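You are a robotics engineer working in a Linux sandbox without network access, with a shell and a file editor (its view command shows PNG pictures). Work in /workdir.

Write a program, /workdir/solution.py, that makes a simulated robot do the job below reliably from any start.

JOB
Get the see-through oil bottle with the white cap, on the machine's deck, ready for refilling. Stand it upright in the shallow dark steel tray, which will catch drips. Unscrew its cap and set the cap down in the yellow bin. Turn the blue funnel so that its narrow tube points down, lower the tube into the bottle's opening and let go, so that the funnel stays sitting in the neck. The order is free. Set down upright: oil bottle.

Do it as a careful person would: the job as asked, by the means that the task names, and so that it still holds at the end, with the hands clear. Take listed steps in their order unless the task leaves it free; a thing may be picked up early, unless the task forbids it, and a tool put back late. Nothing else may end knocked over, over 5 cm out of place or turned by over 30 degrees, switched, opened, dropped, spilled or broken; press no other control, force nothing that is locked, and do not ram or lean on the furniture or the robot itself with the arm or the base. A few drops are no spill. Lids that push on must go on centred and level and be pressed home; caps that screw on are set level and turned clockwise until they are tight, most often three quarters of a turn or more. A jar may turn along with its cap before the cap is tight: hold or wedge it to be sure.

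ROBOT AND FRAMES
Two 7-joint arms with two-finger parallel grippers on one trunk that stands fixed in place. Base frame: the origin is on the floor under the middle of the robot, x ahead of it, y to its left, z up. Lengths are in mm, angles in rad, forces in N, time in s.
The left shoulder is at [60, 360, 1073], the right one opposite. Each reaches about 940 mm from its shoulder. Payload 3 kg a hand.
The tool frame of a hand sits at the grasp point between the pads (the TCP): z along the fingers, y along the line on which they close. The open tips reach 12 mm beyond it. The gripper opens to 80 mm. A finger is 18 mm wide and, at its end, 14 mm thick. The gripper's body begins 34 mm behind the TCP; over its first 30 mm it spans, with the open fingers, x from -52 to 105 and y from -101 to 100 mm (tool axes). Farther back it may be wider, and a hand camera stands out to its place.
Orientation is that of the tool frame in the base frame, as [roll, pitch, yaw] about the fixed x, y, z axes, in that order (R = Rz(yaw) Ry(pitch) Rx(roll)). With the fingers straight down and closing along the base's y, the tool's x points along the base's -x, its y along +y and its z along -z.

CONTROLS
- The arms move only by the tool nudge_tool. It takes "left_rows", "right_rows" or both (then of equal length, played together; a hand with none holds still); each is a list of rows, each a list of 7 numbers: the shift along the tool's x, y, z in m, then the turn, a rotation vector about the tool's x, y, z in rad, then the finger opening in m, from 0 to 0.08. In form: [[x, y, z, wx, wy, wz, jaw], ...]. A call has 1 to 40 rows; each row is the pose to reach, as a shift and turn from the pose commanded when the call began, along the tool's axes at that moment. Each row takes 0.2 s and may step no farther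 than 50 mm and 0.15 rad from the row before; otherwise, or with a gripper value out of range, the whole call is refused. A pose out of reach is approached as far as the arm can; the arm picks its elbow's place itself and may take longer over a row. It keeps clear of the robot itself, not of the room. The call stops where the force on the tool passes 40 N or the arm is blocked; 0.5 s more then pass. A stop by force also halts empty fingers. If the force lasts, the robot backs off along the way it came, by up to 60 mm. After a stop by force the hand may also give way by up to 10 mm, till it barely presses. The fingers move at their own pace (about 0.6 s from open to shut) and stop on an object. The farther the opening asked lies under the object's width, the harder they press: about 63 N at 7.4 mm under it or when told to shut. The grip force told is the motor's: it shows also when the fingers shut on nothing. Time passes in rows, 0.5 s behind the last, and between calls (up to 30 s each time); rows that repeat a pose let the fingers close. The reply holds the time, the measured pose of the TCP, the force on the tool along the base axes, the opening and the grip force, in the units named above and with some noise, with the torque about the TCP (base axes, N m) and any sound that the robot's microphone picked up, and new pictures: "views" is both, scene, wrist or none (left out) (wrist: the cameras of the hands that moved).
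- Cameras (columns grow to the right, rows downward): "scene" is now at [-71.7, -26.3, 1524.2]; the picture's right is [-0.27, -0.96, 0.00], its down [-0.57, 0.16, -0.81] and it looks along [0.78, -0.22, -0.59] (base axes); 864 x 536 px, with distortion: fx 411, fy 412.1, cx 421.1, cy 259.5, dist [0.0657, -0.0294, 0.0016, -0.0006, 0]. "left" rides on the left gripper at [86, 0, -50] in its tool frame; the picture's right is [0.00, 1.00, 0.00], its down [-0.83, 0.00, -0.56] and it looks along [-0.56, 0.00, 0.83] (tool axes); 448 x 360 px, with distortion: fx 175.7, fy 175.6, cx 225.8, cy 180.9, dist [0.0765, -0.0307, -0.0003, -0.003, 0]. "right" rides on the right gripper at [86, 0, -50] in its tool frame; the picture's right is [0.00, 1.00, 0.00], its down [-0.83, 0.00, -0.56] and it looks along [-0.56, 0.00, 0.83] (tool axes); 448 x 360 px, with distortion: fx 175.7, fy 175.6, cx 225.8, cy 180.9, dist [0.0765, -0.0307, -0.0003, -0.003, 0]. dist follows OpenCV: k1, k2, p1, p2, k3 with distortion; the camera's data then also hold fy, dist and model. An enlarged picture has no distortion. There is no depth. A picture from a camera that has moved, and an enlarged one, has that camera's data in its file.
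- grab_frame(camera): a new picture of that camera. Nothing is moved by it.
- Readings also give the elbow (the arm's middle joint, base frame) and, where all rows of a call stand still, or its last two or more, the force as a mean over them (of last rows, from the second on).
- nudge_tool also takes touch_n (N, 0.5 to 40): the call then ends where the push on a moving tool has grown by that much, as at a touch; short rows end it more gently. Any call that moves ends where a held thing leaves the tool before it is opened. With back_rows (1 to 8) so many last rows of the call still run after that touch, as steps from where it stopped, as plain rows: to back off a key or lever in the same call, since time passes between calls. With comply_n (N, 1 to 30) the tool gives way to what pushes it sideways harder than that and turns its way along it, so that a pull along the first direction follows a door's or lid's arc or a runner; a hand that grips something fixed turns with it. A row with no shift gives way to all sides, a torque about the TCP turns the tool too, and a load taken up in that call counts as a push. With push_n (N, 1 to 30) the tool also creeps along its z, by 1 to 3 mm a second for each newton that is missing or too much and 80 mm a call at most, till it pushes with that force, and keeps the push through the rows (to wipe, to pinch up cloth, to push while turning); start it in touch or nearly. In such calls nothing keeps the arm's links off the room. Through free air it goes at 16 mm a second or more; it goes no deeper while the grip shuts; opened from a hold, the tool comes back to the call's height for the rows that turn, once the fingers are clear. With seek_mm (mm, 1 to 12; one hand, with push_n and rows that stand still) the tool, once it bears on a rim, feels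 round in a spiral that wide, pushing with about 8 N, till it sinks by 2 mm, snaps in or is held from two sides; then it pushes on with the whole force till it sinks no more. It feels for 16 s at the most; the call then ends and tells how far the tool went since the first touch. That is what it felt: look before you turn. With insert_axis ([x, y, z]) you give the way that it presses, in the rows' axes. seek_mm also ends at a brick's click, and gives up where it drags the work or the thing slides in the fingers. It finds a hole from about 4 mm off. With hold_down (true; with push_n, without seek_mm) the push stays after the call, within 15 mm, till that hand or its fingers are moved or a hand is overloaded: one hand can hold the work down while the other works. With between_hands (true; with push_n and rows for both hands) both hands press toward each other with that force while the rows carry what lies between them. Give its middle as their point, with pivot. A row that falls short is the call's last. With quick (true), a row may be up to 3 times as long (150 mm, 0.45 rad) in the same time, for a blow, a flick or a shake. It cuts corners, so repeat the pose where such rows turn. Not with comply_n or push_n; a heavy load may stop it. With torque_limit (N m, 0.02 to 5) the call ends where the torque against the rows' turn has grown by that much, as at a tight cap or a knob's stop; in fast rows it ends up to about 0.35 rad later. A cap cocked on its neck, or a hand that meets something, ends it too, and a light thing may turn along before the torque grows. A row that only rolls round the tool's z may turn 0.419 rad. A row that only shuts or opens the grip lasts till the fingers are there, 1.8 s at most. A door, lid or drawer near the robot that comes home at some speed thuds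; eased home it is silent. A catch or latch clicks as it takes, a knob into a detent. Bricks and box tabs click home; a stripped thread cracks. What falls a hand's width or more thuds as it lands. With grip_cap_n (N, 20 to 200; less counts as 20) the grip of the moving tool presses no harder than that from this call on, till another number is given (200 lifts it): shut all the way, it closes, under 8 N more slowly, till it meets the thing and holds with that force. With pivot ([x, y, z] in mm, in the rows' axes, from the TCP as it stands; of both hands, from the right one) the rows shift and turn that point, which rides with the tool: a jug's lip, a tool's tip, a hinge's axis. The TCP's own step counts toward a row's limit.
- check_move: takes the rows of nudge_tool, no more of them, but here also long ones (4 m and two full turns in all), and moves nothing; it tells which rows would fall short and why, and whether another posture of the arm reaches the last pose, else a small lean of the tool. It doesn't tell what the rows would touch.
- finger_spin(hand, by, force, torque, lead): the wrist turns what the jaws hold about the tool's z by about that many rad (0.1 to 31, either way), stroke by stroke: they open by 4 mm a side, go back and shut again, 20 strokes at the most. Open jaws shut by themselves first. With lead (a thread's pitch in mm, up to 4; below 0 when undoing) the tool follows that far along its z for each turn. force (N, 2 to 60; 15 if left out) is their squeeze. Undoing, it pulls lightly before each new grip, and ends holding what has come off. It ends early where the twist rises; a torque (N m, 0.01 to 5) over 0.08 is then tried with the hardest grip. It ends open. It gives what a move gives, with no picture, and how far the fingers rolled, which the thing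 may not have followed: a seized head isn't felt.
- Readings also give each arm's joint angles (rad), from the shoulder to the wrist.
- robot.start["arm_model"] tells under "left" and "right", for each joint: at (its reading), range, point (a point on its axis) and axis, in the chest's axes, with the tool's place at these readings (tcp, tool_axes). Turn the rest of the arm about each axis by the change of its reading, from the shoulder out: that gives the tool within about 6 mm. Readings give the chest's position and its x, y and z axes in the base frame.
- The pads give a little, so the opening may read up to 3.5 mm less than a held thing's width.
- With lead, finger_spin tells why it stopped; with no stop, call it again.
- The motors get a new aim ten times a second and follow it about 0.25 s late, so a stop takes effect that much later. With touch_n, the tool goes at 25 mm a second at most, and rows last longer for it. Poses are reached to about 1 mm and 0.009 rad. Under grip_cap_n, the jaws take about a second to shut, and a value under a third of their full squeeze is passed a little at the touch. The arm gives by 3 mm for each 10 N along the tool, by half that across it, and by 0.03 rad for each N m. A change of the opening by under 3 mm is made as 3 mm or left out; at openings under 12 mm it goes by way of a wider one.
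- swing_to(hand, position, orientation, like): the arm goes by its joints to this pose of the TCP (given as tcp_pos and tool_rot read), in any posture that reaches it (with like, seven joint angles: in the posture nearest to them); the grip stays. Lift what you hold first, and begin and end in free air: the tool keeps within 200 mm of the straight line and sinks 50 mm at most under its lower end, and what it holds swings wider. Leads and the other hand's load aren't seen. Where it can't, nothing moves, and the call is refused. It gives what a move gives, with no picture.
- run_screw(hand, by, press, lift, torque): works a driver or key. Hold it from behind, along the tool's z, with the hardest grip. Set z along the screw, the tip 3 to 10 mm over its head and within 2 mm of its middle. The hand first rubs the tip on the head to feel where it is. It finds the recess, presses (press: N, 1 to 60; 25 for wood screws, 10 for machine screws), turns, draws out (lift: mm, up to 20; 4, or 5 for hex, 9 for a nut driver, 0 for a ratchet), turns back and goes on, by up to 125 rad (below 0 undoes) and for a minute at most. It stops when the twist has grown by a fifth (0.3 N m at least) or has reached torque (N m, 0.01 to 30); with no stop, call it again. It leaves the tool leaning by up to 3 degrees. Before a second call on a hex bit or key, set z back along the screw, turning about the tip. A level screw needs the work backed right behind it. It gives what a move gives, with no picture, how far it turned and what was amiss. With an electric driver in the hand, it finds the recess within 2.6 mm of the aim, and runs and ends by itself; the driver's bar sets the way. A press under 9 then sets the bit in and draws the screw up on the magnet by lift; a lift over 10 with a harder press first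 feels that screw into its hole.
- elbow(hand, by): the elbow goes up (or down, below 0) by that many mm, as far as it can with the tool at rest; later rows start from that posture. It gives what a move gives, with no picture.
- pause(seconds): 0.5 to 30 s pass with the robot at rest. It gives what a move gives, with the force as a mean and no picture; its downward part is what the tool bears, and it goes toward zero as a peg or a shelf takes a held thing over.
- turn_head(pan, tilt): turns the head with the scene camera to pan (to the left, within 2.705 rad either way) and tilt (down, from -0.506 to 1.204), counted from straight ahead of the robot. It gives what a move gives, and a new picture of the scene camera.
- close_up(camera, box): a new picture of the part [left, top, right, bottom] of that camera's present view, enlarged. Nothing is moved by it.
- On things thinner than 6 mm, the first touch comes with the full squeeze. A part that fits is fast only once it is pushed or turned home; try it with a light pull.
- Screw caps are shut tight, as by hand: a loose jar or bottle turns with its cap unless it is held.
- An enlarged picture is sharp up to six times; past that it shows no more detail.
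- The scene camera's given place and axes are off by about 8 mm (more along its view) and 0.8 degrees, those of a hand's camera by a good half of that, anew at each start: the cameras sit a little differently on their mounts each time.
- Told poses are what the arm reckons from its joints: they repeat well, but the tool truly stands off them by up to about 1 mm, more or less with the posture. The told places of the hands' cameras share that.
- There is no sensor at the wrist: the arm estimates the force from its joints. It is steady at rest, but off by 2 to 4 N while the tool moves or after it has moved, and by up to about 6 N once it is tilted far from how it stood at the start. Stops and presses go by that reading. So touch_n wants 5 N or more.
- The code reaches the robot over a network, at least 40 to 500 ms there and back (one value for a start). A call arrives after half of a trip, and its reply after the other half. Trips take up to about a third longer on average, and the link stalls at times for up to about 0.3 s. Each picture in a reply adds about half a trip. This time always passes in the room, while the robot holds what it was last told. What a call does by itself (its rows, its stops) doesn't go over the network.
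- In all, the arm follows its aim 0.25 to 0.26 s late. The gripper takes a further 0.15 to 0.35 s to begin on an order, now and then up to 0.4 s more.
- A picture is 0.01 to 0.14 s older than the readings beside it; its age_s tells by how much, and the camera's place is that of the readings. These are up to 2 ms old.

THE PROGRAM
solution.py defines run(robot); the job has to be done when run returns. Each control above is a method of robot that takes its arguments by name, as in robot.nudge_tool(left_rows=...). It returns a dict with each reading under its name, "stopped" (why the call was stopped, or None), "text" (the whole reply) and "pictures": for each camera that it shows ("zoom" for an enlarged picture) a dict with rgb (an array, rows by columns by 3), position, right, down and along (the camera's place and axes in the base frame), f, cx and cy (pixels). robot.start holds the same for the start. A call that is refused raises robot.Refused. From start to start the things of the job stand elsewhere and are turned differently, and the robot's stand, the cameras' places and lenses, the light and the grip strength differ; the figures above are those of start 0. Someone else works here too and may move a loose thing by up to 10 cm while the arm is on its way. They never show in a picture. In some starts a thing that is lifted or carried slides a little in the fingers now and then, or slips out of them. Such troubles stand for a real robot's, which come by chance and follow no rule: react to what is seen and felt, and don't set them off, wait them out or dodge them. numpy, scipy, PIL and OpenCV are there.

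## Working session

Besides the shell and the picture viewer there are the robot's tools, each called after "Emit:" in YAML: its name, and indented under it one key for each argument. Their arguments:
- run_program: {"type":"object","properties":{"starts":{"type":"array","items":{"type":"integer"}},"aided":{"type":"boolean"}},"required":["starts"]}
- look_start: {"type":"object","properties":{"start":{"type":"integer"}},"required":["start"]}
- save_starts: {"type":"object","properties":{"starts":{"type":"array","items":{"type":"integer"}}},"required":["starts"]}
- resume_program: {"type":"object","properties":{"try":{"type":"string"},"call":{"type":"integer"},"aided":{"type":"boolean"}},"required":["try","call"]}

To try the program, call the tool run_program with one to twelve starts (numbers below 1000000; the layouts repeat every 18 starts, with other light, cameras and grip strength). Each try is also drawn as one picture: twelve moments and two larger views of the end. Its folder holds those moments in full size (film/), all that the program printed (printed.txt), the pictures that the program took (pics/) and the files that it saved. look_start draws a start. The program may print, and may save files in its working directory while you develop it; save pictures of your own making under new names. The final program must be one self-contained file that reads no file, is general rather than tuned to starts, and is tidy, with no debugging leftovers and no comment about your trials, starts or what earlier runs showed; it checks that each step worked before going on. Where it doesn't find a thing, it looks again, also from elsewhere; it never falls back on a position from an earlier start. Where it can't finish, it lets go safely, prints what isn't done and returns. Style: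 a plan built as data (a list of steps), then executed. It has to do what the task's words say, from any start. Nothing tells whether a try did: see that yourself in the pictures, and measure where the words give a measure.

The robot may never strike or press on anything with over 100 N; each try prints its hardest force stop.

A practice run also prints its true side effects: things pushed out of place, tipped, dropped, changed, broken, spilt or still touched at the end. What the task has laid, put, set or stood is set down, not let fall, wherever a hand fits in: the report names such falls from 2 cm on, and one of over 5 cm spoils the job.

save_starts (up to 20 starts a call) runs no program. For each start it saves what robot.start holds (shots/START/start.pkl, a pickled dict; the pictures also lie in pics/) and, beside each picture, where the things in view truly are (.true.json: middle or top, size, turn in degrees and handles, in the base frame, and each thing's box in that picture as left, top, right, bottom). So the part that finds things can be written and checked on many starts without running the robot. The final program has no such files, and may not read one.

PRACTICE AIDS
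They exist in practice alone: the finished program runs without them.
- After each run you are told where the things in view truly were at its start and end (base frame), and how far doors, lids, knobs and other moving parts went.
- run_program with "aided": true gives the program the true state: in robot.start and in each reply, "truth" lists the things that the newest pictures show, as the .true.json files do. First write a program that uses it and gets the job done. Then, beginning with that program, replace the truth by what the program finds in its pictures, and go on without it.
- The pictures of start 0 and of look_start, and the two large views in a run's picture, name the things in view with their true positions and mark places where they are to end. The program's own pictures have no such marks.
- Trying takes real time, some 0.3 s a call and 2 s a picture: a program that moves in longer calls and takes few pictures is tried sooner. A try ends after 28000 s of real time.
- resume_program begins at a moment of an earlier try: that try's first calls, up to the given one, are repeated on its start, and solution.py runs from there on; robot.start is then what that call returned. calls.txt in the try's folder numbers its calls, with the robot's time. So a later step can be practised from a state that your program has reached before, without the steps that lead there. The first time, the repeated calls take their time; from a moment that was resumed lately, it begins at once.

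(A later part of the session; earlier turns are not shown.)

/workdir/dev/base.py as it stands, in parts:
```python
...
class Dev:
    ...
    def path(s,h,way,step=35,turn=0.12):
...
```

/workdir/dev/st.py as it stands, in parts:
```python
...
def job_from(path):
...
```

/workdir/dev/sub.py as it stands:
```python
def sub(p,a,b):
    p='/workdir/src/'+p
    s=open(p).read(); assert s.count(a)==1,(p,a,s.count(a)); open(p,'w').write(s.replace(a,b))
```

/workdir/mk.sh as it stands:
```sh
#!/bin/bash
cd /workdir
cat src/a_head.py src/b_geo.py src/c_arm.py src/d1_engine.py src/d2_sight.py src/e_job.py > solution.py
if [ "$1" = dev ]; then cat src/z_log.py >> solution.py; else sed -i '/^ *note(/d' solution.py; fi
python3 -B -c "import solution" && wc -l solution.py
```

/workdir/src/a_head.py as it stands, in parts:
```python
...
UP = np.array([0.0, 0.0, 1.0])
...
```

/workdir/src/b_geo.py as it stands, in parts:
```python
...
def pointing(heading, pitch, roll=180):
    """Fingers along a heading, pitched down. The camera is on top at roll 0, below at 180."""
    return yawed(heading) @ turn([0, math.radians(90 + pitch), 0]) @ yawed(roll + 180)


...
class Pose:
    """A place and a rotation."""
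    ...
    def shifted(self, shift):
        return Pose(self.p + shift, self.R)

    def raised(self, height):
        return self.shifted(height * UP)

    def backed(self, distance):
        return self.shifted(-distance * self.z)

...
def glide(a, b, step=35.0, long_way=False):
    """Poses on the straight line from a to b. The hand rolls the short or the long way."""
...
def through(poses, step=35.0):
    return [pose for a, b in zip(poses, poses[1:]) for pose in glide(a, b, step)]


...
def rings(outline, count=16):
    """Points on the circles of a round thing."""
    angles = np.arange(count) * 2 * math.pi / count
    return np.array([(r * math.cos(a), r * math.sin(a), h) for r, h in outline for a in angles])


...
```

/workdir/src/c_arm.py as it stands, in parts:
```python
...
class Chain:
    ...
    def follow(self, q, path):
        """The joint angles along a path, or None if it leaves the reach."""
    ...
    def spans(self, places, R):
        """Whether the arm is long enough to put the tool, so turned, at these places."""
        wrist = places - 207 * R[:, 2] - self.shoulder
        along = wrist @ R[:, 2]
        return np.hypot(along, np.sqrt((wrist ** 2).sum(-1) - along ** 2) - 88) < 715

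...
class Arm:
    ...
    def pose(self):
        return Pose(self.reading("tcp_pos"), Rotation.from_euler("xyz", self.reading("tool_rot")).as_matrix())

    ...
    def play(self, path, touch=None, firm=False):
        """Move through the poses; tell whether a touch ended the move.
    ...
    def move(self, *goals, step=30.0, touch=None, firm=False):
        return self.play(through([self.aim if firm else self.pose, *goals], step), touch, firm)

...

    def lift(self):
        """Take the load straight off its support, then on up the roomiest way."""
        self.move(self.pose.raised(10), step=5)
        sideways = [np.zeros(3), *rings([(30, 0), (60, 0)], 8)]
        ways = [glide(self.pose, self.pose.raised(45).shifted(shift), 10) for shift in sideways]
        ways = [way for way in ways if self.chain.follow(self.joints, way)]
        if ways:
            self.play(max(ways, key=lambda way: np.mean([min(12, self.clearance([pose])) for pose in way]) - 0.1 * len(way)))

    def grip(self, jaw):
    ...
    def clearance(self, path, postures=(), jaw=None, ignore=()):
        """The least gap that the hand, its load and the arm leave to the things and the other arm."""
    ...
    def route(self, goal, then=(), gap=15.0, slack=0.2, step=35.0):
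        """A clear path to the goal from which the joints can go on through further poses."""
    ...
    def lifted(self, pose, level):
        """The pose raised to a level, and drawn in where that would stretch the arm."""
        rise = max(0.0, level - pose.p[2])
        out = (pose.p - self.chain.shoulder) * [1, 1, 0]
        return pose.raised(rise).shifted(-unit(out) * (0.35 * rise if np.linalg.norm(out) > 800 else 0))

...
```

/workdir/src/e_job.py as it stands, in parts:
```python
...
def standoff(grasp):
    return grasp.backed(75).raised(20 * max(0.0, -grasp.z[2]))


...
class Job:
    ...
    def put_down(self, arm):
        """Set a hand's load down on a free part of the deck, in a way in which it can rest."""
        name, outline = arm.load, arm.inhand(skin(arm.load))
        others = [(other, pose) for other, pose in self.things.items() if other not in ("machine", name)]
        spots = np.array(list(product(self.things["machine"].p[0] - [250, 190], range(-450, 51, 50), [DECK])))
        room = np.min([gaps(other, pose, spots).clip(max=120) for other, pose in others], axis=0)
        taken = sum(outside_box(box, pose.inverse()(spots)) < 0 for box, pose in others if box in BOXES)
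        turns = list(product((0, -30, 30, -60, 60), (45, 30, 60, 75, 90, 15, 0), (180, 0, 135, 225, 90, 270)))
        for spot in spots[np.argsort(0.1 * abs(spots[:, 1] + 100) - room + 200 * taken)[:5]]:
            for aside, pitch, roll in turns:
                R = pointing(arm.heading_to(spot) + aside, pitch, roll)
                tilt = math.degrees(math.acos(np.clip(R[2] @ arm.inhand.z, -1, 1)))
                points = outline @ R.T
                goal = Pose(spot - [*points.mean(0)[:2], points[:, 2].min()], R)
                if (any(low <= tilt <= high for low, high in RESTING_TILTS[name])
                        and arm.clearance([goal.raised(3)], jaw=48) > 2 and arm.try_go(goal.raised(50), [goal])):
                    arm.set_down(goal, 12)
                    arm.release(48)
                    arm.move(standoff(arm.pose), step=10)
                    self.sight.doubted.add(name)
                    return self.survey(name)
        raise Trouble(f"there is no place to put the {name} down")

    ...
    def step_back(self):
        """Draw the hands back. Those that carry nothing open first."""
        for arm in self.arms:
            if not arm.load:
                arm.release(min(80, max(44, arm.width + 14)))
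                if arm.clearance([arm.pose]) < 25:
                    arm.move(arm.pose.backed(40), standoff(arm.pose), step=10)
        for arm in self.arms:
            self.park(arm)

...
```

```bash
cd /workdir && head -qn1 runs/026_*/log.txt; for s in 110 111; do echo "######## $s"; sed -n '/PROVOKED/,$p' runs/026_start$s/log.txt | cut -c1-165 | head -64; done
```

```text
provoke ['bottle', 'r', '-180', '-250', '20', '-35', '90']
provoke ['cap', 'r', '-150', '-250', '40', '0', '0']
provoke ['funnel', 'r', '-180', '-250', '40', '60', '90']
provoke ['cap', 'r', '-100', '-200', '60', '40', '90']
provoke ['bottle', 'r', '-150', '-230', '20', '-35', '0']
######## 110
PROVOKED DROP
30 r t102.6 n6 [800.2 -314.6 1086.2] F[-0.9 -2.1 0.8] w60.2/0.0 q[-0.82 0.55 1.01 1.91 0.44 0.08 -0.26]
      * lube oil bottle [831.0, -189.0, 959.0] -179.0 0
      * lube oil bottle cap [831.0, -189.0, 1053.0] -179.0 0
31 r t105.0 n4 [800.2 -314.6 1086.4] F[-1.2 -1.3 0.8] w0.0/51.6 q[-0.82 0.55 1.01 1.91 0.44 0.08 -0.26]
TROUBLE the bottle has slipped out of the right hand
32 r t107.3 n4 [800.2 -314.6 1086.4] F[-1.4 -1.3 0.7] w8.0/0.0 q[-0.82 0.55 1.01 1.91 0.44 0.08 -0.26]
33 r t109.3 n4 [800.2 -314.6 1086.4] F[-1.4 -1.3 0.7] w20.0/0.1 q[-0.82 0.55 1.01 1.91 0.44 0.08 -0.26]
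34 r t111.6 n4 [800.2 -314.6 1086.4] F[-1.5 -1.4 0.7] w32.0/0.1 q[-0.82 0.55 1.01 1.91 0.44 0.08 -0.26]
35 r t113.8 n4 [800.2 -314.6 1086.4] F[-1.4 -1.4 0.7] w44.0/0.1 q[-0.82 0.55 1.01 1.91 0.44 0.08 -0.26]
36 l t116.4 n4 [560.2 398.6 1249.8] F[2.5 -0.5 -1.7] w80.0/0.0 q[0.27 -0.31 -0.3 1.97 -0.09 1.29 -0.0]
37 r t119.2 n9 [558.8 -400.6 1249.3] F[-1.6 0.4 -0.6] w44.0/0.1 q[-1.09 -0.47 0.79 1.97 0.4 1.35 -0.38]
38 l t120.5 n1 [560.0 399.5 1249.7] F[1.7 -0.2 -2.0] w80.0/0.1 q[0.27 -0.31 -0.3 1.97 -0.09 1.29 -0.0]
cpu 48.0
== stand the bottle in the tray
39 r t122.3 n4 [690.9 -399.9 1250.1] F[-0.9 -0.4 0.6] w44.0/0.1 q[-0.91 0.38 1.1 1.33 -0.35 1.56 0.14]
41 r t126.5 n8 [688.4 -131.2 1250.7] F[-2.0 0.0 -0.6] w44.0/0.0 q[-0.31 0.56 1.05 1.1 -0.52 1.67 0.58]
43 l t130.7 n8 [689.1 170.8 1251.1] F[1.9 -1.1 0.2] w80.0/0.0 q[0.39 0.31 -0.13 1.2 0.02 1.56 0.28]
   44 see bottle x3 ok q0.89/0.33 n15 [ 830.1 -190.2  860.3] tilt 0.0 yaw 0 err [-0.9 -1.2  0.3] dtilt 0.0
45 l t137.4 n8 [561.0 398.9 1251.1] F[1.5 0.4 -0.4] w80.0/0.1 q[0.23 -0.3 -0.26 1.96 -0.08 1.3 -0.02]
46 r t141.2 n7 [778.7 -202.4 1127.0] F[-2.1 -2.9 1.0] w56.0/0.1 q[-0.7 0.47 0.98 1.83 -0.84 0.33 0.52]
   47 see bottle x1 ok q1.09/0.00 n1 [ 830.9 -188.7  860.1] tilt 0.0 yaw 0 err [-0.1  0.3  0.1] dtilt 0.0
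48 r t145.0 n4 [802.2 -195.6 1087.9] F[-0.5 -1.4 1.6] w56.0/0.0 q[-0.56 0.56 0.84 1.75 -0.94 0.3 0.58]
49 r t147.7 n8 [829.2 -189.8 1060.1] F[-1.6 -1.9 -0.4] w56.0/0.0 q[-0.47 0.68 0.78 1.63 -1.03 0.31 0.62]
   50 see bottle x1 ok q1.11/0.00 n1 [ 831.1 -188.4  859.8] tilt 0.0 yaw 0 err [ 0.1  0.6 -0.2] dtilt 0.0
51 r t150.8 n4 [829.2 -189.8 1060.1] F[-1.8 -2.1 -0.4] w32.5/67.5 q[-0.47 0.67 0.78 1.64 -1.03 0.31 0.63]
52 r t152.2 n2 [829.8 -190.8 1069.5] F[-0.6 -0.9 -3.6] w32.5/67.3 q[-0.48 0.67 0.8 1.63 -1.01 0.33 0.6]
      * lube oil bottle [831.0, -191.0, 968.0] -178.0 0
      * lube oil bottle cap [831.0, -191.0, 1063.0] -178.0 0
53 r t154.8 n5 [828.9 -189.9 1114.9] F[-1.8 -1.1 -3.2] w32.5/67.5 q[-0.52 0.62 0.87 1.61 -0.91 0.4 0.52]
      * lube oil bottle [831.0, -190.0, 1014.0] -178.0 0
      * lube oil bottle cap [831.0, -190.0, 1108.0] -178.0 0
54 r t161.7 n26 [750.3 100.3 1120.2] F[-1.2 -1.0 -4.6] w32.5/67.1 q[-0.06 0.78 0.88 1.38 -1.0 0.52 0.54]
      * lube oil bottle [752.0, 102.0, 1019.0] -159.0 0
      * lube oil bottle cap [752.0, 101.0, 1113.0] -159.0 0
      * work gloves [818.0, 448.0, 873.0] -85.0 0
   55 see bottle x1 ok q0.81/0.00 n1 [754.2 103.1 919.2] tilt 1.5 yaw 18 err [-1.  -0.2 -0.8] dtilt 1.5
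   56 see tray x1 ok q0.93/0.38 n6 [816.7 139.9 860. ] tilt 0.0 yaw 82 err [-5.3 -0.1  0. ] dtilt 0.0
57 r t165.7 n2 [750.7 118.0 1119.9] F[-1.6 -2.0 -4.7] w32.5/67.7 q[-0.01 0.82 0.89 1.31 -0.98 0.58 0.49]
      * lube oil bottle [751.0, 117.0, 1019.0] -158.0 1
      * lube oil bottle cap [752.0, 118.0, 1113.0] -158.0 1
58 r t170.1 n16 [750.7 119.4 1064.9] F[-1.0 -2.7 -3.3] w32.5/67.3 q[0.02 0.85 0.8 1.35 -1.03 0.48 0.56] >> stopped in row 16 (right hand): the force on the tool chan
      * lube oil bottle [751.0, 119.0, 963.0] -158.0 1
      * lube oil bottle cap [752.0, 120.0, 1058.0] -158.0 1
59 r t171.3 n1 [751.3 119.6 1065.7] F[-0.9 -1.8 -5.8] w32.5/67.4 q[0.02 0.85 0.81 1.35 -1.03 0.48 0.56]
60 r t173.0 n3 [750.5 118.8 1064.7] F[-0.7 -0.9 -3.4] w32.5/67.8 q[0.02 0.85 0.8 1.35 -1.03 0.48 0.56] >> stopped in row 3 (right hand): the force on the tool change
61 r t175.0 n4 [750.4 119.3 1064.6] F[-1.8 -0.8 0.5] w45.5/0.1 q[0.03 0.84 0.8 1.35 -1.03 0.48 0.58]
      * lube oil bottle cap [749.0, 118.0, 1057.0] -158.0 0
   62 see bottle x1 ok q0.91/0.40 n6 [748.6 117.9 863.9] tilt 0.1 yaw 19 err [-0.2 -0.1 -0.1] dtilt 0.1
63 r t178.2 n5 [727.9 103.9 1093.0] F[-0.4 -1.5 -0.8] w45.5/0.1 q[-0.05 0.73 0.84 1.48 -1.0 0.47 0.59]
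cpu 6.9
== unscrew the cap
64 l t184.7 n22 [720.2 196.0 961.6] F[3.0 -2.1 -0.4] w80.0/0.1 q[0.15 0.58 -0.18 1.91 1.86 1.4 0.66]
   65 see bottle x1 ok q0.98/0.00 n1 [748.6 118.2 863.9] tilt 0.1 yaw 19 err [-0.2  0.2 -0.1] dtilt 0.1
66 l t187.8 n3 [732.2 163.4 957.9] F[3.4 -0.6 0.4] w80.0/0.1 q[0.2 0.61 -0.18 1.86 1.92 1.36 0.67]
67 l t190.7 n9 [746.2 126.0 956.7] F[4.0 -1.1 0.2] w80.0/0.0 q[0.23 0.65 -0.14 1.79 1.95 1.3 0.69]
   68 see bottle x1 ok q1.10/0.00 n1 [748.4 118.1 863.6] tilt 0.1 yaw 19 err [-0.5  0.2 -0.4] dtilt 0.1
69 l t193.6 n4 [746.2 125.9 957.2] F[3.7 -0.7 3.4] w71.0/67.9 q[0.23 0.65 -0.14 1.79 1.95 1.3 0.68]
   70 see bottle x1 ok q0.92/0.28 n6 [748.  117.6 864.3] tilt 0.1 yaw 19 err [-0.8 -0.3  0.3] dtilt 0.1
71 r t197.3 n7 [746.7 117.4 1063.6] F[-1.0 -1.1 -1.0] w45.5/0.1 q[0.18 0.75 0.6 1.35 -1.15 0.58 1.02]
72 r t199.5 n4 [746.6 117.5 1063.7] F[-0.6 -1.3 -0.7] w32.4/67.5 q[0.18 0.75 0.6 1.35 -1.15 0.58 1.02]
73 r t202.4 n10 [747.4 116.0 1064.4] F[0.0 -2.5 0.5] w32.4/67.9 q[-0.19 1.16 1.25 1.27 -0.76 0.67 -0.44]
74 r t204.2 n3 [748.0 116.3 1066.8] F[0.9 -2.6 -14.1] w32.4/68.3 q[-0.19 1.15 1.25 1.27 -0.76 0.67 -0.44]
      * lube oil bottle [750.0, 118.0, 966.0] -158.0 0
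######## 111
PROVOKED DROP
81 r t193.3 n6 [798.9 -277.2 940.5] F[1.1 0.6 0.5] w60.2/0.1 q[-0.75 0.93 0.96 1.65 0.06 0.58 -1.36]
      * lube oil bottle cap [809.0, -228.0, 868.0] 151.0 180
82 r t195.5 n4 [799.0 -276.9 940.4] F[0.9 0.7 0.2] w0.0/51.5 q[-0.75 0.93 0.96 1.65 0.06 0.58 -1.36]
TROUBLE the cap has slipped out of the right hand
83 r t197.0 n4 [799.0 -276.9 940.4] F[1.0 0.6 0.4] w8.1/0.1 q[-0.75 0.93 0.96 1.65 0.06 0.58 -1.36]
84 r t198.8 n4 [799.0 -276.9 940.4] F[1.0 0.9 0.3] w19.9/0.0 q[-0.75 0.93 0.96 1.65 0.06 0.58 -1.36]
85 r t200.3 n4 [799.0 -276.9 940.4] F[1.0 0.7 0.4] w31.9/0.0 q[-0.75 0.93 0.96 1.65 0.06 0.58 -1.36]
86 r t202.1 n4 [799.0 -276.9 940.4] F[1.0 0.7 0.4] w44.0/0.1 q[-0.75 0.93 0.96 1.65 0.06 0.58 -1.36]
87 r t204.7 n10 [778.4 -325.9 1007.7] F[1.9 -0.3 0.3] w44.0/0.2 q[-0.92 0.8 1.05 1.71 0.11 0.7 -1.37]
      * yellow regrind bin [720.0, -518.0, 910.0] -33.0 0
88 l t206.0 n4 [560.3 401.5 1249.3] F[-3.1 2.3 1.2] w80.1/0.0 q[0.24 -0.3 -0.28 1.97 -0.08 1.29 -0.02]
89 r t209.1 n12 [559.0 -400.2 1249.7] F[1.0 -0.1 0.8] w44.0/0.0 q[-1.24 -0.55 0.89 1.96 0.49 1.4 -0.44]
90 l t209.9 n1 [560.0 400.0 1250.1] F[-4.0 2.6 0.5] w80.1/0.2 q[0.24 -0.3 -0.28 1.97 -0.08 1.29 -0.02]
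cpu 10.3
== set the cap down in the bin
91 r t212.7 n11 [749.0 -466.9 1019.2] F[-0.2 -2.2 4.0] w44.0/0.1 q[-2.59 -0.94 2.19 1.17 0.14 1.51 -1.3]
   92 see bin x1 ok q0.92/0.00 n1 [ 721.  -517.8  861.2] tilt 0.0 yaw 147 err [1.  0.2 1.2] dtilt 0.0
   92 see cap x1 NO q0.26/0.17 n5 [ 719.9 -452.2  872. ] tilt 0.0 yaw 0 err [ -89.1 -224.2    4. ] dtilt -180.0
   92 see cap x1 NO q0.36/0.35 n4 [ 722.8 -447.9  877.1] tilt 89.4 yaw 58 err [ -86.2 -219.9    9.1] dtilt -90.6
93 r t215.2 n2 [744.8 -478.8 1076.0] F[1.4 0.6 2.8] w44.0/0.0 q[-2.61 -0.91 2.15 1.09 0.13 1.6 -1.35]
   94 see bin x1 ok q1.09/0.00 n1 [ 721.1 -517.2  861.1] tilt 0.0 yaw 147 err [1.1 0.8 1.1] dtilt 0.0
   94 see cap x1 NO q0.21/0.20 n5 [ 718.  -450.3  872. ] tilt 0.0 yaw 0 err [ -91.  -222.3    4. ] dtilt -180.0
   94 see cap x1 NO q0.36/0.36 n5 [ 816.1 -508.3  877.1] tilt 89.7 yaw 57 err [   7.1 -280.3    9.1] dtilt -90.3
95 r t219.5 n11 [690.3 -400.0 1249.9] F[0.4 -1.2 -0.7] w44.0/0.1 q[-2.29 -0.44 1.91 1.33 0.44 1.58 -0.3]
97 r t221.8 n8 [689.8 -130.7 1250.6] F[0.2 -1.6 1.6] w44.0/0.1 q[-2.11 -0.6 2.02 1.07 0.53 1.68 0.11]
99 l t224.8 n8 [690.9 171.2 1248.8] F[-5.0 0.6 -1.1] w80.1/0.1 q[0.37 0.32 -0.1 1.2 0.01 1.56 0.28]
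   100 see cap x3 ok q0.80/0.38 n30 [ 813.8 -230.2  868. ] tilt 0.0 yaw 0 err [ 4.8 -2.2  0. ] dtilt -180.0
101 r t255.1 n10 [787.0 -245.8 962.1] F[2.0 -1.7 1.3] w52.1/0.0 q[-2.35 -0.69 2.37 1.69 1.0 0.7 -1.0]
   102 see cap x1 ok q1.01/0.00 n1 [ 810.8 -226.9  868.1] tilt 0.0 yaw 0 err [1.8 1.1 0.1] dtilt -180.0
103 r t257.9 n5 [796.1 -235.0 912.3] F[1.3 0.1 -0.2] w52.1/0.2 q[-2.37 -0.81 2.39 1.64 1.11 0.68 -1.04]
104 r t260.0 n8 [810.9 -226.3 876.1] F[0.2 0.2 0.8] w52.1/0.1 q[-2.38 -0.93 2.38 1.54 1.2 0.69 -1.06]
   105 see cap x1 ok q0.64/0.48 n6 [ 810.8 -226.9  868.1] tilt 0.0 yaw 0 err [1.8 1.1 0.1] dtilt -180.0
106 r t262.2 n4 [810.7 -226.5 876.1] F[0.2 0.2 1.0] w32.5/68.1 q[-2.38 -0.93 2.38 1.54 1.2 0.69 -1.06]
107 r t263.1 n2 [810.5 -227.2 886.7] F[-0.2 -0.6 -0.3] w32.5/68.4 q[-2.37 -0.92 2.37 1.55 1.19 0.7 -1.05]
      * lube oil bottle cap [809.0, -229.0, 879.0] 151.0 180
108 r t265.2 n5 [810.4 -226.9 931.2] F[1.3 -0.4 0.8] w32.5/68.9 q[-2.33 -0.86 2.31 1.56 1.13 0.76 -1.01]
      * lube oil bottle cap [808.0, -228.0, 923.0] 151.0 180
109 r t280.2 n20 [743.6 -574.5 1033.6] F[2.0 1.0 1.1] w32.5/67.7 q[-2.4 -0.89 1.9 1.67 0.48 0.83 -1.09]
      * lube oil bottle cap [740.0, -580.0, 1029.0] 152.0 135
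   110 see bin x1 ok q1.11/0.00 n1 [ 720.7 -517.8  860.8] tilt 0.0 yaw 147 err [0.7 0.2 0.8] dtilt 0.0
111 r t281.3 n1 [741.1 -573.4 1004.2] F[2.8 -0.9 2.2] w32.5/68.2 q[-2.41 -0.92 1.93 1.7 0.5 0.78 -1.09]
      * lube oil bottle cap [737.0, -579.0, 1000.0] 153.0 134
112 r t286.8 n25 [742.5 -574.3 905.8] F[1.5 -0.4 1.3] w32.5/67.7 q[-2.48 -1.03 2.07 1.72 0.58 0.63 -1.07]
      * lube oil bottle cap [739.0, -580.0, 901.0] 153.0 134
113 r t288.6 n4 [742.5 -574.3 905.8] F[1.3 -1.0 1.5] w46.5/0.1 q[-2.48 -1.03 2.07 1.73 0.58 0.62 -1.07]
      * lube oil bottle cap [737.0, -580.0, 872.0] 145.0 180
114 r t291.0 n9 [743.8 -574.6 1033.8] F[0.8 0.1 1.2] w46.5/0.2 q[-2.41 -0.89 1.9 1.67 0.48 0.83 -1.09]
115 r t292.9 n6 [743.7 -478.3 1017.7] F[1.3 -1.5 1.4] w46.5/0.1 q[-2.53 -1.0 2.05 1.21 0.26 1.5 -1.37]
   116 see bin x1 ok q1.07/0.00 n1 [ 721.2 -517.8  860.9] tilt 0.0 yaw 147 err [1.2 0.2 0.9] dtilt 0.0
   116 see cap x1 ok q0.88/0.24 n5 [ 737.7 -580.6  872. ] tilt 0.0 yaw 0 err [ 0.7 -0.6  0. ] dtilt -180.0
cpu 42.0
== turn the funnel over
117 r t297.3 n14 [710.1 -125.9 1028.8] F[2.8 0.1 0.1] w43.4/0.0 q[-1.86 -0.51 2.25 1.99 1.3 0.14 -0.88]
   118 see funnel x1 ok q1.04/0.00 n1 [ 760.4 -109.2  860.2] tilt 0.0 yaw -90 err [0.4 0.8 0.7] dtilt 0.0
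119 r t300.1 n4 [732.2 -116.2 989.7] F[0.3 1.3 0.7] w43.4/0.0 q[-2.0 -0.61 2.39 1.88 1.43 0.13 -0.99]
120 r t302.2 n8 [759.2 -110.0 961.0] F[1.0 2.1 0.4] w43.4/0.1 q[-2.08 -0.73 2.43 1.76 1.5 0.16 -1.02]
   121 see funnel x1 ok q0.99/0.00 n1 [ 760.3 -109.4  860.3] tilt 0.0 yaw -90 err [0.3 0.6 0.8] dtilt 0.0
122 r t304.3 n4 [759.1 -109.9 961.1] F[1.1 2.1 0.5] w16.2/68.3 q[-2.08 -0.73 2.43 1.76 1.5 0.16 -1.02]
123 r t305.3 n2 [758.8 -109.6 971.0] F[1.0 0.8 0.1] w16.2/67.7 q[-2.06 -0.72 2.41 1.77 1.46 0.17 -0.99]
      * funnel [760.0, -120.0, 932.0] -90.0 0
124 r t307.2 n5 [758.9 -109.7 1016.0] F[0.9 0.1 -1.0] w16.2/68.0 q[-1.97 -0.67 2.29 1.8 1.31 0.23 -0.83]
      * funnel [760.0, -120.0, 977.0] -90.0 0
125 r t312.5 n23 [717.4 -195.6 1101.5] F[1.4 1.2 -1.8] w16.2/67.8 q[-2.25 -0.22 2.34 2.07 2.01 0.87 0.69]
```

```bash
cd /workdir && for s in 114 112; do echo "######## $s"; sed -n '/PROVOKED/,$p' runs/026_start$s/log.txt | cut -c1-165 | head -42; done; ls runs/026_start114/s*.pkl
```

```text
######## 114
PROVOKED DROP
81 r t194.0 n6 [896.0 -238.0 978.5] F[0.0 1.0 -1.5] w60.2/0.2 q[-0.03 0.99 0.34 0.91 -0.35 0.98 -0.97]
      * lube oil bottle cap [894.0, -303.0, 868.0] 73.0 0
82 r t196.2 n4 [896.0 -238.1 978.5] F[0.0 1.1 -1.5] w0.0/51.9 q[-0.03 0.99 0.34 0.91 -0.35 0.98 -0.97]
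TROUBLE the cap has slipped out of the right hand
83 r t197.9 n4 [896.0 -238.1 978.5] F[-0.1 1.1 -1.6] w8.0/0.0 q[-0.03 0.99 0.34 0.91 -0.35 0.98 -0.97]
84 r t199.6 n4 [896.0 -238.1 978.5] F[-0.1 1.1 -1.5] w20.0/0.0 q[-0.03 0.99 0.34 0.91 -0.35 0.98 -0.97]
85 r t201.2 n4 [896.0 -238.1 978.5] F[-0.1 1.1 -1.4] w32.0/0.0 q[-0.03 0.99 0.34 0.91 -0.35 0.98 -0.97]
86 r t203.1 n4 [896.0 -238.1 978.5] F[-0.2 1.1 -1.4] w44.0/0.0 q[-0.03 0.99 0.34 0.91 -0.35 0.98 -0.97]
87 r t205.8 n10 [872.8 -241.1 1069.4] F[-0.1 -1.0 -0.2] w44.0/0.1 q[-0.06 0.81 0.37 0.99 -0.31 1.07 -0.97]
88 l t207.3 n4 [560.9 401.0 1250.4] F[-0.3 0.2 -0.3] w80.0/0.0 q[0.08 -0.29 -0.14 1.97 -0.03 1.29 -0.05]
89 r t210.5 n12 [559.1 -399.9 1249.4] F[1.6 1.5 -2.5] w44.0/0.1 q[-0.34 -0.3 0.22 1.98 0.09 1.28 -0.15]
90 l t211.4 n1 [560.0 399.7 1250.2] F[-1.8 -1.4 -0.1] w80.0/0.1 q[0.08 -0.3 -0.14 1.98 -0.03 1.28 -0.05]
cpu 5.2
== set the cap down in the bin
91 r t216.0 n19 [874.6 -395.7 1004.3] F[-1.1 -0.6 1.4] w44.0/0.1 q[-0.11 0.85 0.28 1.09 -0.85 1.08 -1.69]
   92 see bin x1 ok q1.09/0.00 n1 [ 893.5 -428.9  861.1] tilt 0.0 yaw 97 err [0.5 0.1 1.1] dtilt 0.0
   92 see cap x1 NO q0.21/0.16 n4 [ 890.  -357.2  872. ] tilt 0.0 yaw 0 err [ -4.  -54.2   4. ] dtilt 0.0
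   92 see cap x1 NO q0.40/0.26 n5 [ 961.2 -494.5  876.8] tilt 89.2 yaw 3 err [  67.2 -191.5    8.8] dtilt 89.2
93 r t218.5 n2 [876.2 -387.9 1064.8] F[0.0 -0.1 0.9] w44.0/0.1 q[-0.09 0.81 0.28 1.01 -0.82 1.17 -1.75]
   94 see bin x1 ok q1.09/0.00 n1 [ 894.4 -428.   860.7] tilt 0.0 yaw 97 err [1.4 1.  0.7] dtilt 0.0
   94 see cap x1 NO q0.23/0.21 n5 [ 959.7 -498.8  872. ] tilt 0.0 yaw 0 err [  65.7 -195.8    4. ] dtilt 0.0
   94 see cap x1 NO q0.38/0.35 n5 [ 964.  -494.1  877. ] tilt 89.8 yaw -16 err [  70.  -191.1    9. ] dtilt 89.8
95 r t224.5 n19 [690.5 -401.0 1249.4] F[2.1 -0.6 -0.4] w44.0/0.0 q[-0.25 0.21 0.22 1.36 -0.04 1.51 -0.04]
97 r t227.1 n8 [688.7 -129.0 1249.2] F[1.4 -0.8 -0.1] w44.0/0.0 q[0.07 0.4 0.42 1.11 -0.2 1.6 0.44]
99 l t229.8 n8 [689.8 169.1 1249.4] F[-1.5 -1.1 2.1] w80.0/0.1 q[0.26 0.32 0.06 1.2 -0.04 1.56 0.31]
   100 see cap x3 ok q0.86/0.35 n15 [ 894.9 -308.7  868. ] tilt 0.0 yaw 0 err [ 0.9 -5.7  0. ] dtilt 0.0
101 r t235.2 n9 [559.3 -399.5 1249.0] F[0.4 -0.9 0.3] w44.0/0.1 q[-0.25 -0.29 0.14 1.97 0.07 1.29 -0.13]
TROUBLE the left hand has no room to grip the cap
102 r t238.8 n4 [559.5 -399.6 1249.2] F[0.4 -0.7 0.1] w58.0/0.1 q[-0.25 -0.3 0.14 1.98 0.07 1.28 -0.13]
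103 l t240.3 n4 [690.0 169.9 1248.9] F[-0.8 0.2 0.6] w80.0/0.0 q[0.26 0.32 0.06 1.2 -0.04 1.56 0.3]
104 r t241.4 n1 [560.8 -400.7 1249.9] F[-0.5 -1.6 0.1] w58.0/0.0 q[-0.25 -0.29 0.14 1.97 0.06 1.29 -0.12]
105 l t243.8 n8 [559.3 399.5 1249.4] F[-1.7 -0.8 1.9] w80.0/0.0 q[0.11 -0.3 -0.17 1.98 -0.04 1.28 -0.04]
cpu 7.4
== set the cap down in the bin
106 r t246.2 n1 [560.4 -399.3 1250.5] F[0.9 -1.0 1.2] w58.0/0.1 q[-0.25 -0.3 0.14 1.97 0.07 1.28 -0.13]
TROUBLE the left hand has no room to grip the cap
107 r t249.4 n4 [560.3 -399.3 1250.4] F[0.7 -1.1 1.1] w72.0/0.1 q[-0.25 -0.3 0.14 1.97 0.07 1.28 -0.13]
108 l t250.9 n4 [559.4 399.4 1249.6] F[0.1 -0.8 1.3] w80.0/0.0 q[0.11 -0.3 -0.16 1.97 -0.04 1.29 -0.04]
109 r t251.8 n1 [559.5 -400.5 1250.4] F[1.2 -1.3 1.4] w72.0/0.0 q[-0.25 -0.3 0.13 1.98 0.07 1.28 -0.13]
110 l t252.7 n1 [560.4 400.5 1250.7] F[-1.9 -0.6 2.7] w80.0/0.1 q[0.11 -0.29 -0.17 1.97 -0.04 1.29 -0.04]
cpu 3.0
######## 112
PROVOKED DROP
98 r t246.8 n6 [800.0 -196.8 1020.2] F[1.4 -2.3 -0.5] w59.9/0.0 q[0.68 0.57 -0.44 1.66 -1.16 0.67 0.54]
      * funnel [821.0, -262.0, 922.0] -124.0 0
99 r t249.0 n4 [800.0 -196.8 1020.2] F[1.4 -2.4 -0.5] w0.0/50.2 q[0.68 0.57 -0.44 1.66 -1.16 0.67 0.54]
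TROUBLE the funnel has slipped out of the right hand
100 r t251.0 n4 [800.0 -196.9 1020.2] F[1.4 -2.3 -0.5] w8.1/0.1 q[0.68 0.57 -0.44 1.66 -1.16 0.67 0.54]
101 r t253.0 n4 [800.0 -196.9 1020.2] F[1.4 -2.4 -0.5] w20.0/0.0 q[0.68 0.57 -0.44 1.66 -1.15 0.67 0.54]
102 r t255.0 n4 [800.0 -196.9 1020.2] F[1.4 -2.3 -0.5] w31.8/0.0 q[0.68 0.57 -0.44 1.66 -1.16 0.67 0.54]
103 r t257.0 n4 [800.0 -196.9 1020.2] F[1.4 -2.4 -0.5] w44.0/0.0 q[0.68 0.57 -0.44 1.66 -1.16 0.67 0.54]
104 l t258.7 n4 [559.5 399.8 1249.8] F[-1.4 0.9 1.4] w79.9/0.0 q[-0.03 -0.3 -0.05 1.98 0.0 1.28 -0.07]
105 r t262.8 n12 [560.9 -399.7 1251.4] F[1.9 -2.0 1.8] w44.0/0.1 q[0.47 -0.33 -0.46 1.96 -0.15 1.3 0.04]
106 l t263.8 n1 [560.3 400.0 1249.7] F[-1.5 -1.0 1.2] w79.9/0.1 q[-0.03 -0.29 -0.04 1.97 -0.0 1.29 -0.08]
cpu 1.8
== turn the funnel over
107 r t266.2 n4 [688.5 -400.9 1250.6] F[1.4 -2.2 1.5] w44.0/0.0 q[0.4 0.23 -0.55 1.36 0.13 1.52 -0.14]
109 r t269.9 n8 [691.7 -129.9 1248.8] F[0.4 0.4 2.5] w44.0/0.0 q[0.61 0.4 -0.36 1.1 0.12 1.6 0.29]
111 l t273.1 n8 [690.4 169.4 1251.2] F[0.4 0.8 0.5] w79.9/0.2 q[0.18 0.32 0.16 1.2 -0.07 1.56 0.33]
   112 see funnel x3 ok q0.90/0.25 n16 [ 828.5 -254.1  859.9] tilt 0.0 yaw -126 err [ 1.7 -0.1  0.4] dtilt 0.0
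113 r t278.2 n8 [775.6 -264.3 1029.2] F[0.4 -1.8 0.7] w44.0/0.0 q[0.26 0.38 -0.08 2.0 0.45 -0.01 -0.42]
   114 see funnel x1 ok q0.90/0.12 n6 [ 826.  -254.7  859.9] tilt 0.0 yaw -126 err [-0.9 -0.8  0.4] dtilt 0.0
115 r t282.4 n4 [796.8 -257.6 989.4] F[0.2 -0.1 3.3] w44.0/0.1 q[0.2 0.5 0.0 1.92 0.46 -0.07 -0.44]
116 r t284.8 n8 [824.5 -254.3 961.2] F[-0.2 -0.6 2.5] w44.0/0.1 q[0.19 0.62 0.0 1.79 0.45 -0.06 -0.42]
   117 see funnel x1 ok q0.87/0.52 n6 [ 826.4 -253.2  859.9] tilt 0.0 yaw -126 err [-0.5  0.7  0.4] dtilt 0.0
118 r t287.8 n4 [824.4 -254.7 961.3] F[0.0 -0.7 2.4] w15.9/65.5 q[0.19 0.62 0.0 1.79 0.46 -0.06 -0.42]
119 r t289.1 n2 [824.5 -254.8 971.9] F[0.1 -0.7 0.8] w15.9/65.5 q[0.21 0.6 -0.02 1.79 0.45 -0.04 -0.42]
      * funnel [821.0, -263.0, 933.0] -124.0 0
120 r t291.3 n5 [824.7 -254.4 1016.7] F[0.1 -0.9 -1.4] w15.9/65.8 q[0.27 0.53 -0.1 1.79 0.43 0.04 -0.37]
      * funnel [821.0, -262.0, 978.0] -125.0 0
121 r t297.0 n24 [734.3 -196.3 1100.8] F[0.6 0.1 2.2] w15.9/66.1 q[-0.41 0.29 0.54 1.94 1.61 0.83 0.98]
      * funnel [745.0, -164.0, 1124.0] 175.0 118
   122 see funnel x1 ok q0.85/0.00 n1 [ 780.3 -115.8 1147.5] tilt 116.8 yaw 175 err [-0.4  0.6  1.7] dtilt -1.2
123 l t302.0 n16 [722.8 -30.0 1179.6] F[-1.1 -0.4 1.7] w35.5/0.0 q[0.1 0.44 0.35 1.51 1.19 0.88 1.16]
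   125 see funnel x2 ok q0.84/0.00 n1 [ 780.4 -116.5 1147.6] tilt 117.5 yaw 177 err [0.  0.  1.2] dtilt -0.5
126 l t305.3 n4 [727.8 -64.7 1160.8] F[-0.4 -1.0 1.8] w35.5/0.1 q[0.17 0.51 0.35 1.45 1.16 0.81 1.19]
127 l t307.8 n8 [732.3 -99.9 1144.7] F[-0.5 -1.3 1.8] w35.5/0.1 q[0.23 0.6 0.35 1.36 1.12 0.77 1.23]
   129 see funnel x2 ok q0.81/0.00 n1 [ 780.3 -116.7 1147. ] tilt 117.3 yaw 177 err [-0.1 -0.3  1. ] dtilt -0.7
130 l t311.0 n4 [731.2 -100.3 1145.1] F[-3.5 0.1 1.0] w3.3/66.1 q[0.23 0.6 0.35 1.36 1.11 0.78 1.23]
131 r t313.0 n4 [734.2 -196.7 1101.2] F[1.4 -0.6 1.5] w31.8/0.0 q[-0.4 0.29 0.53 1.94 1.61 0.82 0.99]
      * funnel [751.0, -163.0, 1126.0] 178.0 116
132 r t314.8 n4 [734.2 -196.7 1101.2] F[1.3 -0.5 1.7] w44.0/0.0 q[-0.4 0.29 0.53 1.94 1.61 0.82 0.99]
133 r t316.2 n3 [700.5 -255.3 1119.2] F[0.8 0.1 1.9] w44.0/0.1 q[-0.5 0.14 0.48 2.06 1.58 0.97 1.0]
cpu 4.6
runs/026_start114/s000.pkl
runs/026_start114/s013.pkl
runs/026_start114/s038.pkl
runs/026_start114/s079.pkl
runs/026_start114/s082.pkl
runs/026_start114/s090.pkl
runs/026_start114/s101.pkl
runs/026_start114/s105.pkl
runs/026_start114/s106.pkl
runs/026_start114/s110.pkl
runs/026_start114/s111.pkl
runs/026_start114/s115.pkl
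runs/026_start114/s116.pkl
runs/026_start114/s120.pkl
runs/026_start114/s141.pkl
runs/026_start114/s160.pkl
```

```bash
cd /workdir && cat > dev/g4.py <<'EOF'
import sys; sys.path.insert(0,'dev')
from st import *
job=job_from('runs/026_start114/s101.pkl')
R=job.right; cap=job.things['cap']; print(cap.p, job.things['bin'].p, job.things['machine'].p)
cap=Pose([894,-303,868]); job.things['cap']=cap
for h,p,r in product(range(0,360,15),(90,75,65,50,40,30),(180,0)):
    g=Pose(cap.p+8*UP,pointing(h,p,r))
    way=through([standoff(g),g.backed(40),g],15)
    c=R.clearance(way,jaw=48,ignore=['cap']); sp=R.chain.spans(g.p,g.R)
    if c>-3 and sp: print(h,p,r,round(c,1),sp,bool(R.route(standoff(g),[g,R.lifted(g,1000)],gap=6,slack=0.1)),bool(R.route(standoff(g),[g],gap=6,slack=0.1)))
EOF
python3 dev/g4.py
```

```text
[ 894.9 -308.7  868. ] [ 894.4 -428.   860.7] [1008.9 -387.1  860. ]
```

```bash
cd /workdir && python3 - <<'EOF'
import sys; sys.path.insert(0,'dev')
from sub import sub
sub('c_arm.py','''    def lift(self):
        """Take the load straight off its support, then on up the roomiest way."""
        self.move(self.pose.raised(10), step=5)
        sideways = [np.zeros(3), *rings([(30, 0), (60, 0)], 8)]
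        ways = [glide(self.pose, self.pose.raised(45).shifted(shift), 10) for shift in sideways]
        ways = [way for way in ways if self.chain.follow(self.joints, way)]
        if ways:
            self.play(max(ways, key=lambda way: np.mean([min(12, self.clearance([pose])) for pose in way]) - 0.1 * len(way)))
''','''    def play_roomiest(self, ways):
        """Of the ways within reach, take the first of those that keep farthest from things."""
        def tightness(way):
            return sum(max(0.0, 10 - self.clearance([pose])) ** 2 for pose in way)

        ways = [way for way in ways if self.chain.follow(self.joints, way)]
        if ways:
            self.play(min(ways, key=tightness))

    def lift(self):
        """Take the load straight off its support, then on up."""
        self.move(self.pose.raised(10), step=5)
        shifts = [np.zeros(3), *rings([(30, 0), (60, 0)], 8)]
        self.play_roomiest([glide(self.pose, self.pose.raised(45).shifted(shift), 10) for shift in shifts])

    def withdraw(self):
        """Take the empty fingers back and up from a thing."""
        start = self.pose
        self.play_roomiest([through([start, start.backed(back), start.backed(back).raised(rise)], 10)
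                            for back, rise in ((75, 10), (45, 50), (20, 80), (0, 90))])
''')
sub('e_job.py','''                    arm.move(standoff(arm.pose), step=10)
                    self.sight.doubted.add(name)''','''                    arm.withdraw()
                    self.sight.doubted.add(name)''')
sub('e_job.py','''                    arm.move(arm.pose.backed(40), standoff(arm.pose), step=10)
''','''                    arm.withdraw()
''')
EOF
./mk.sh dev; : > dev/queue.txt
```

```text
1447 solution.py
```

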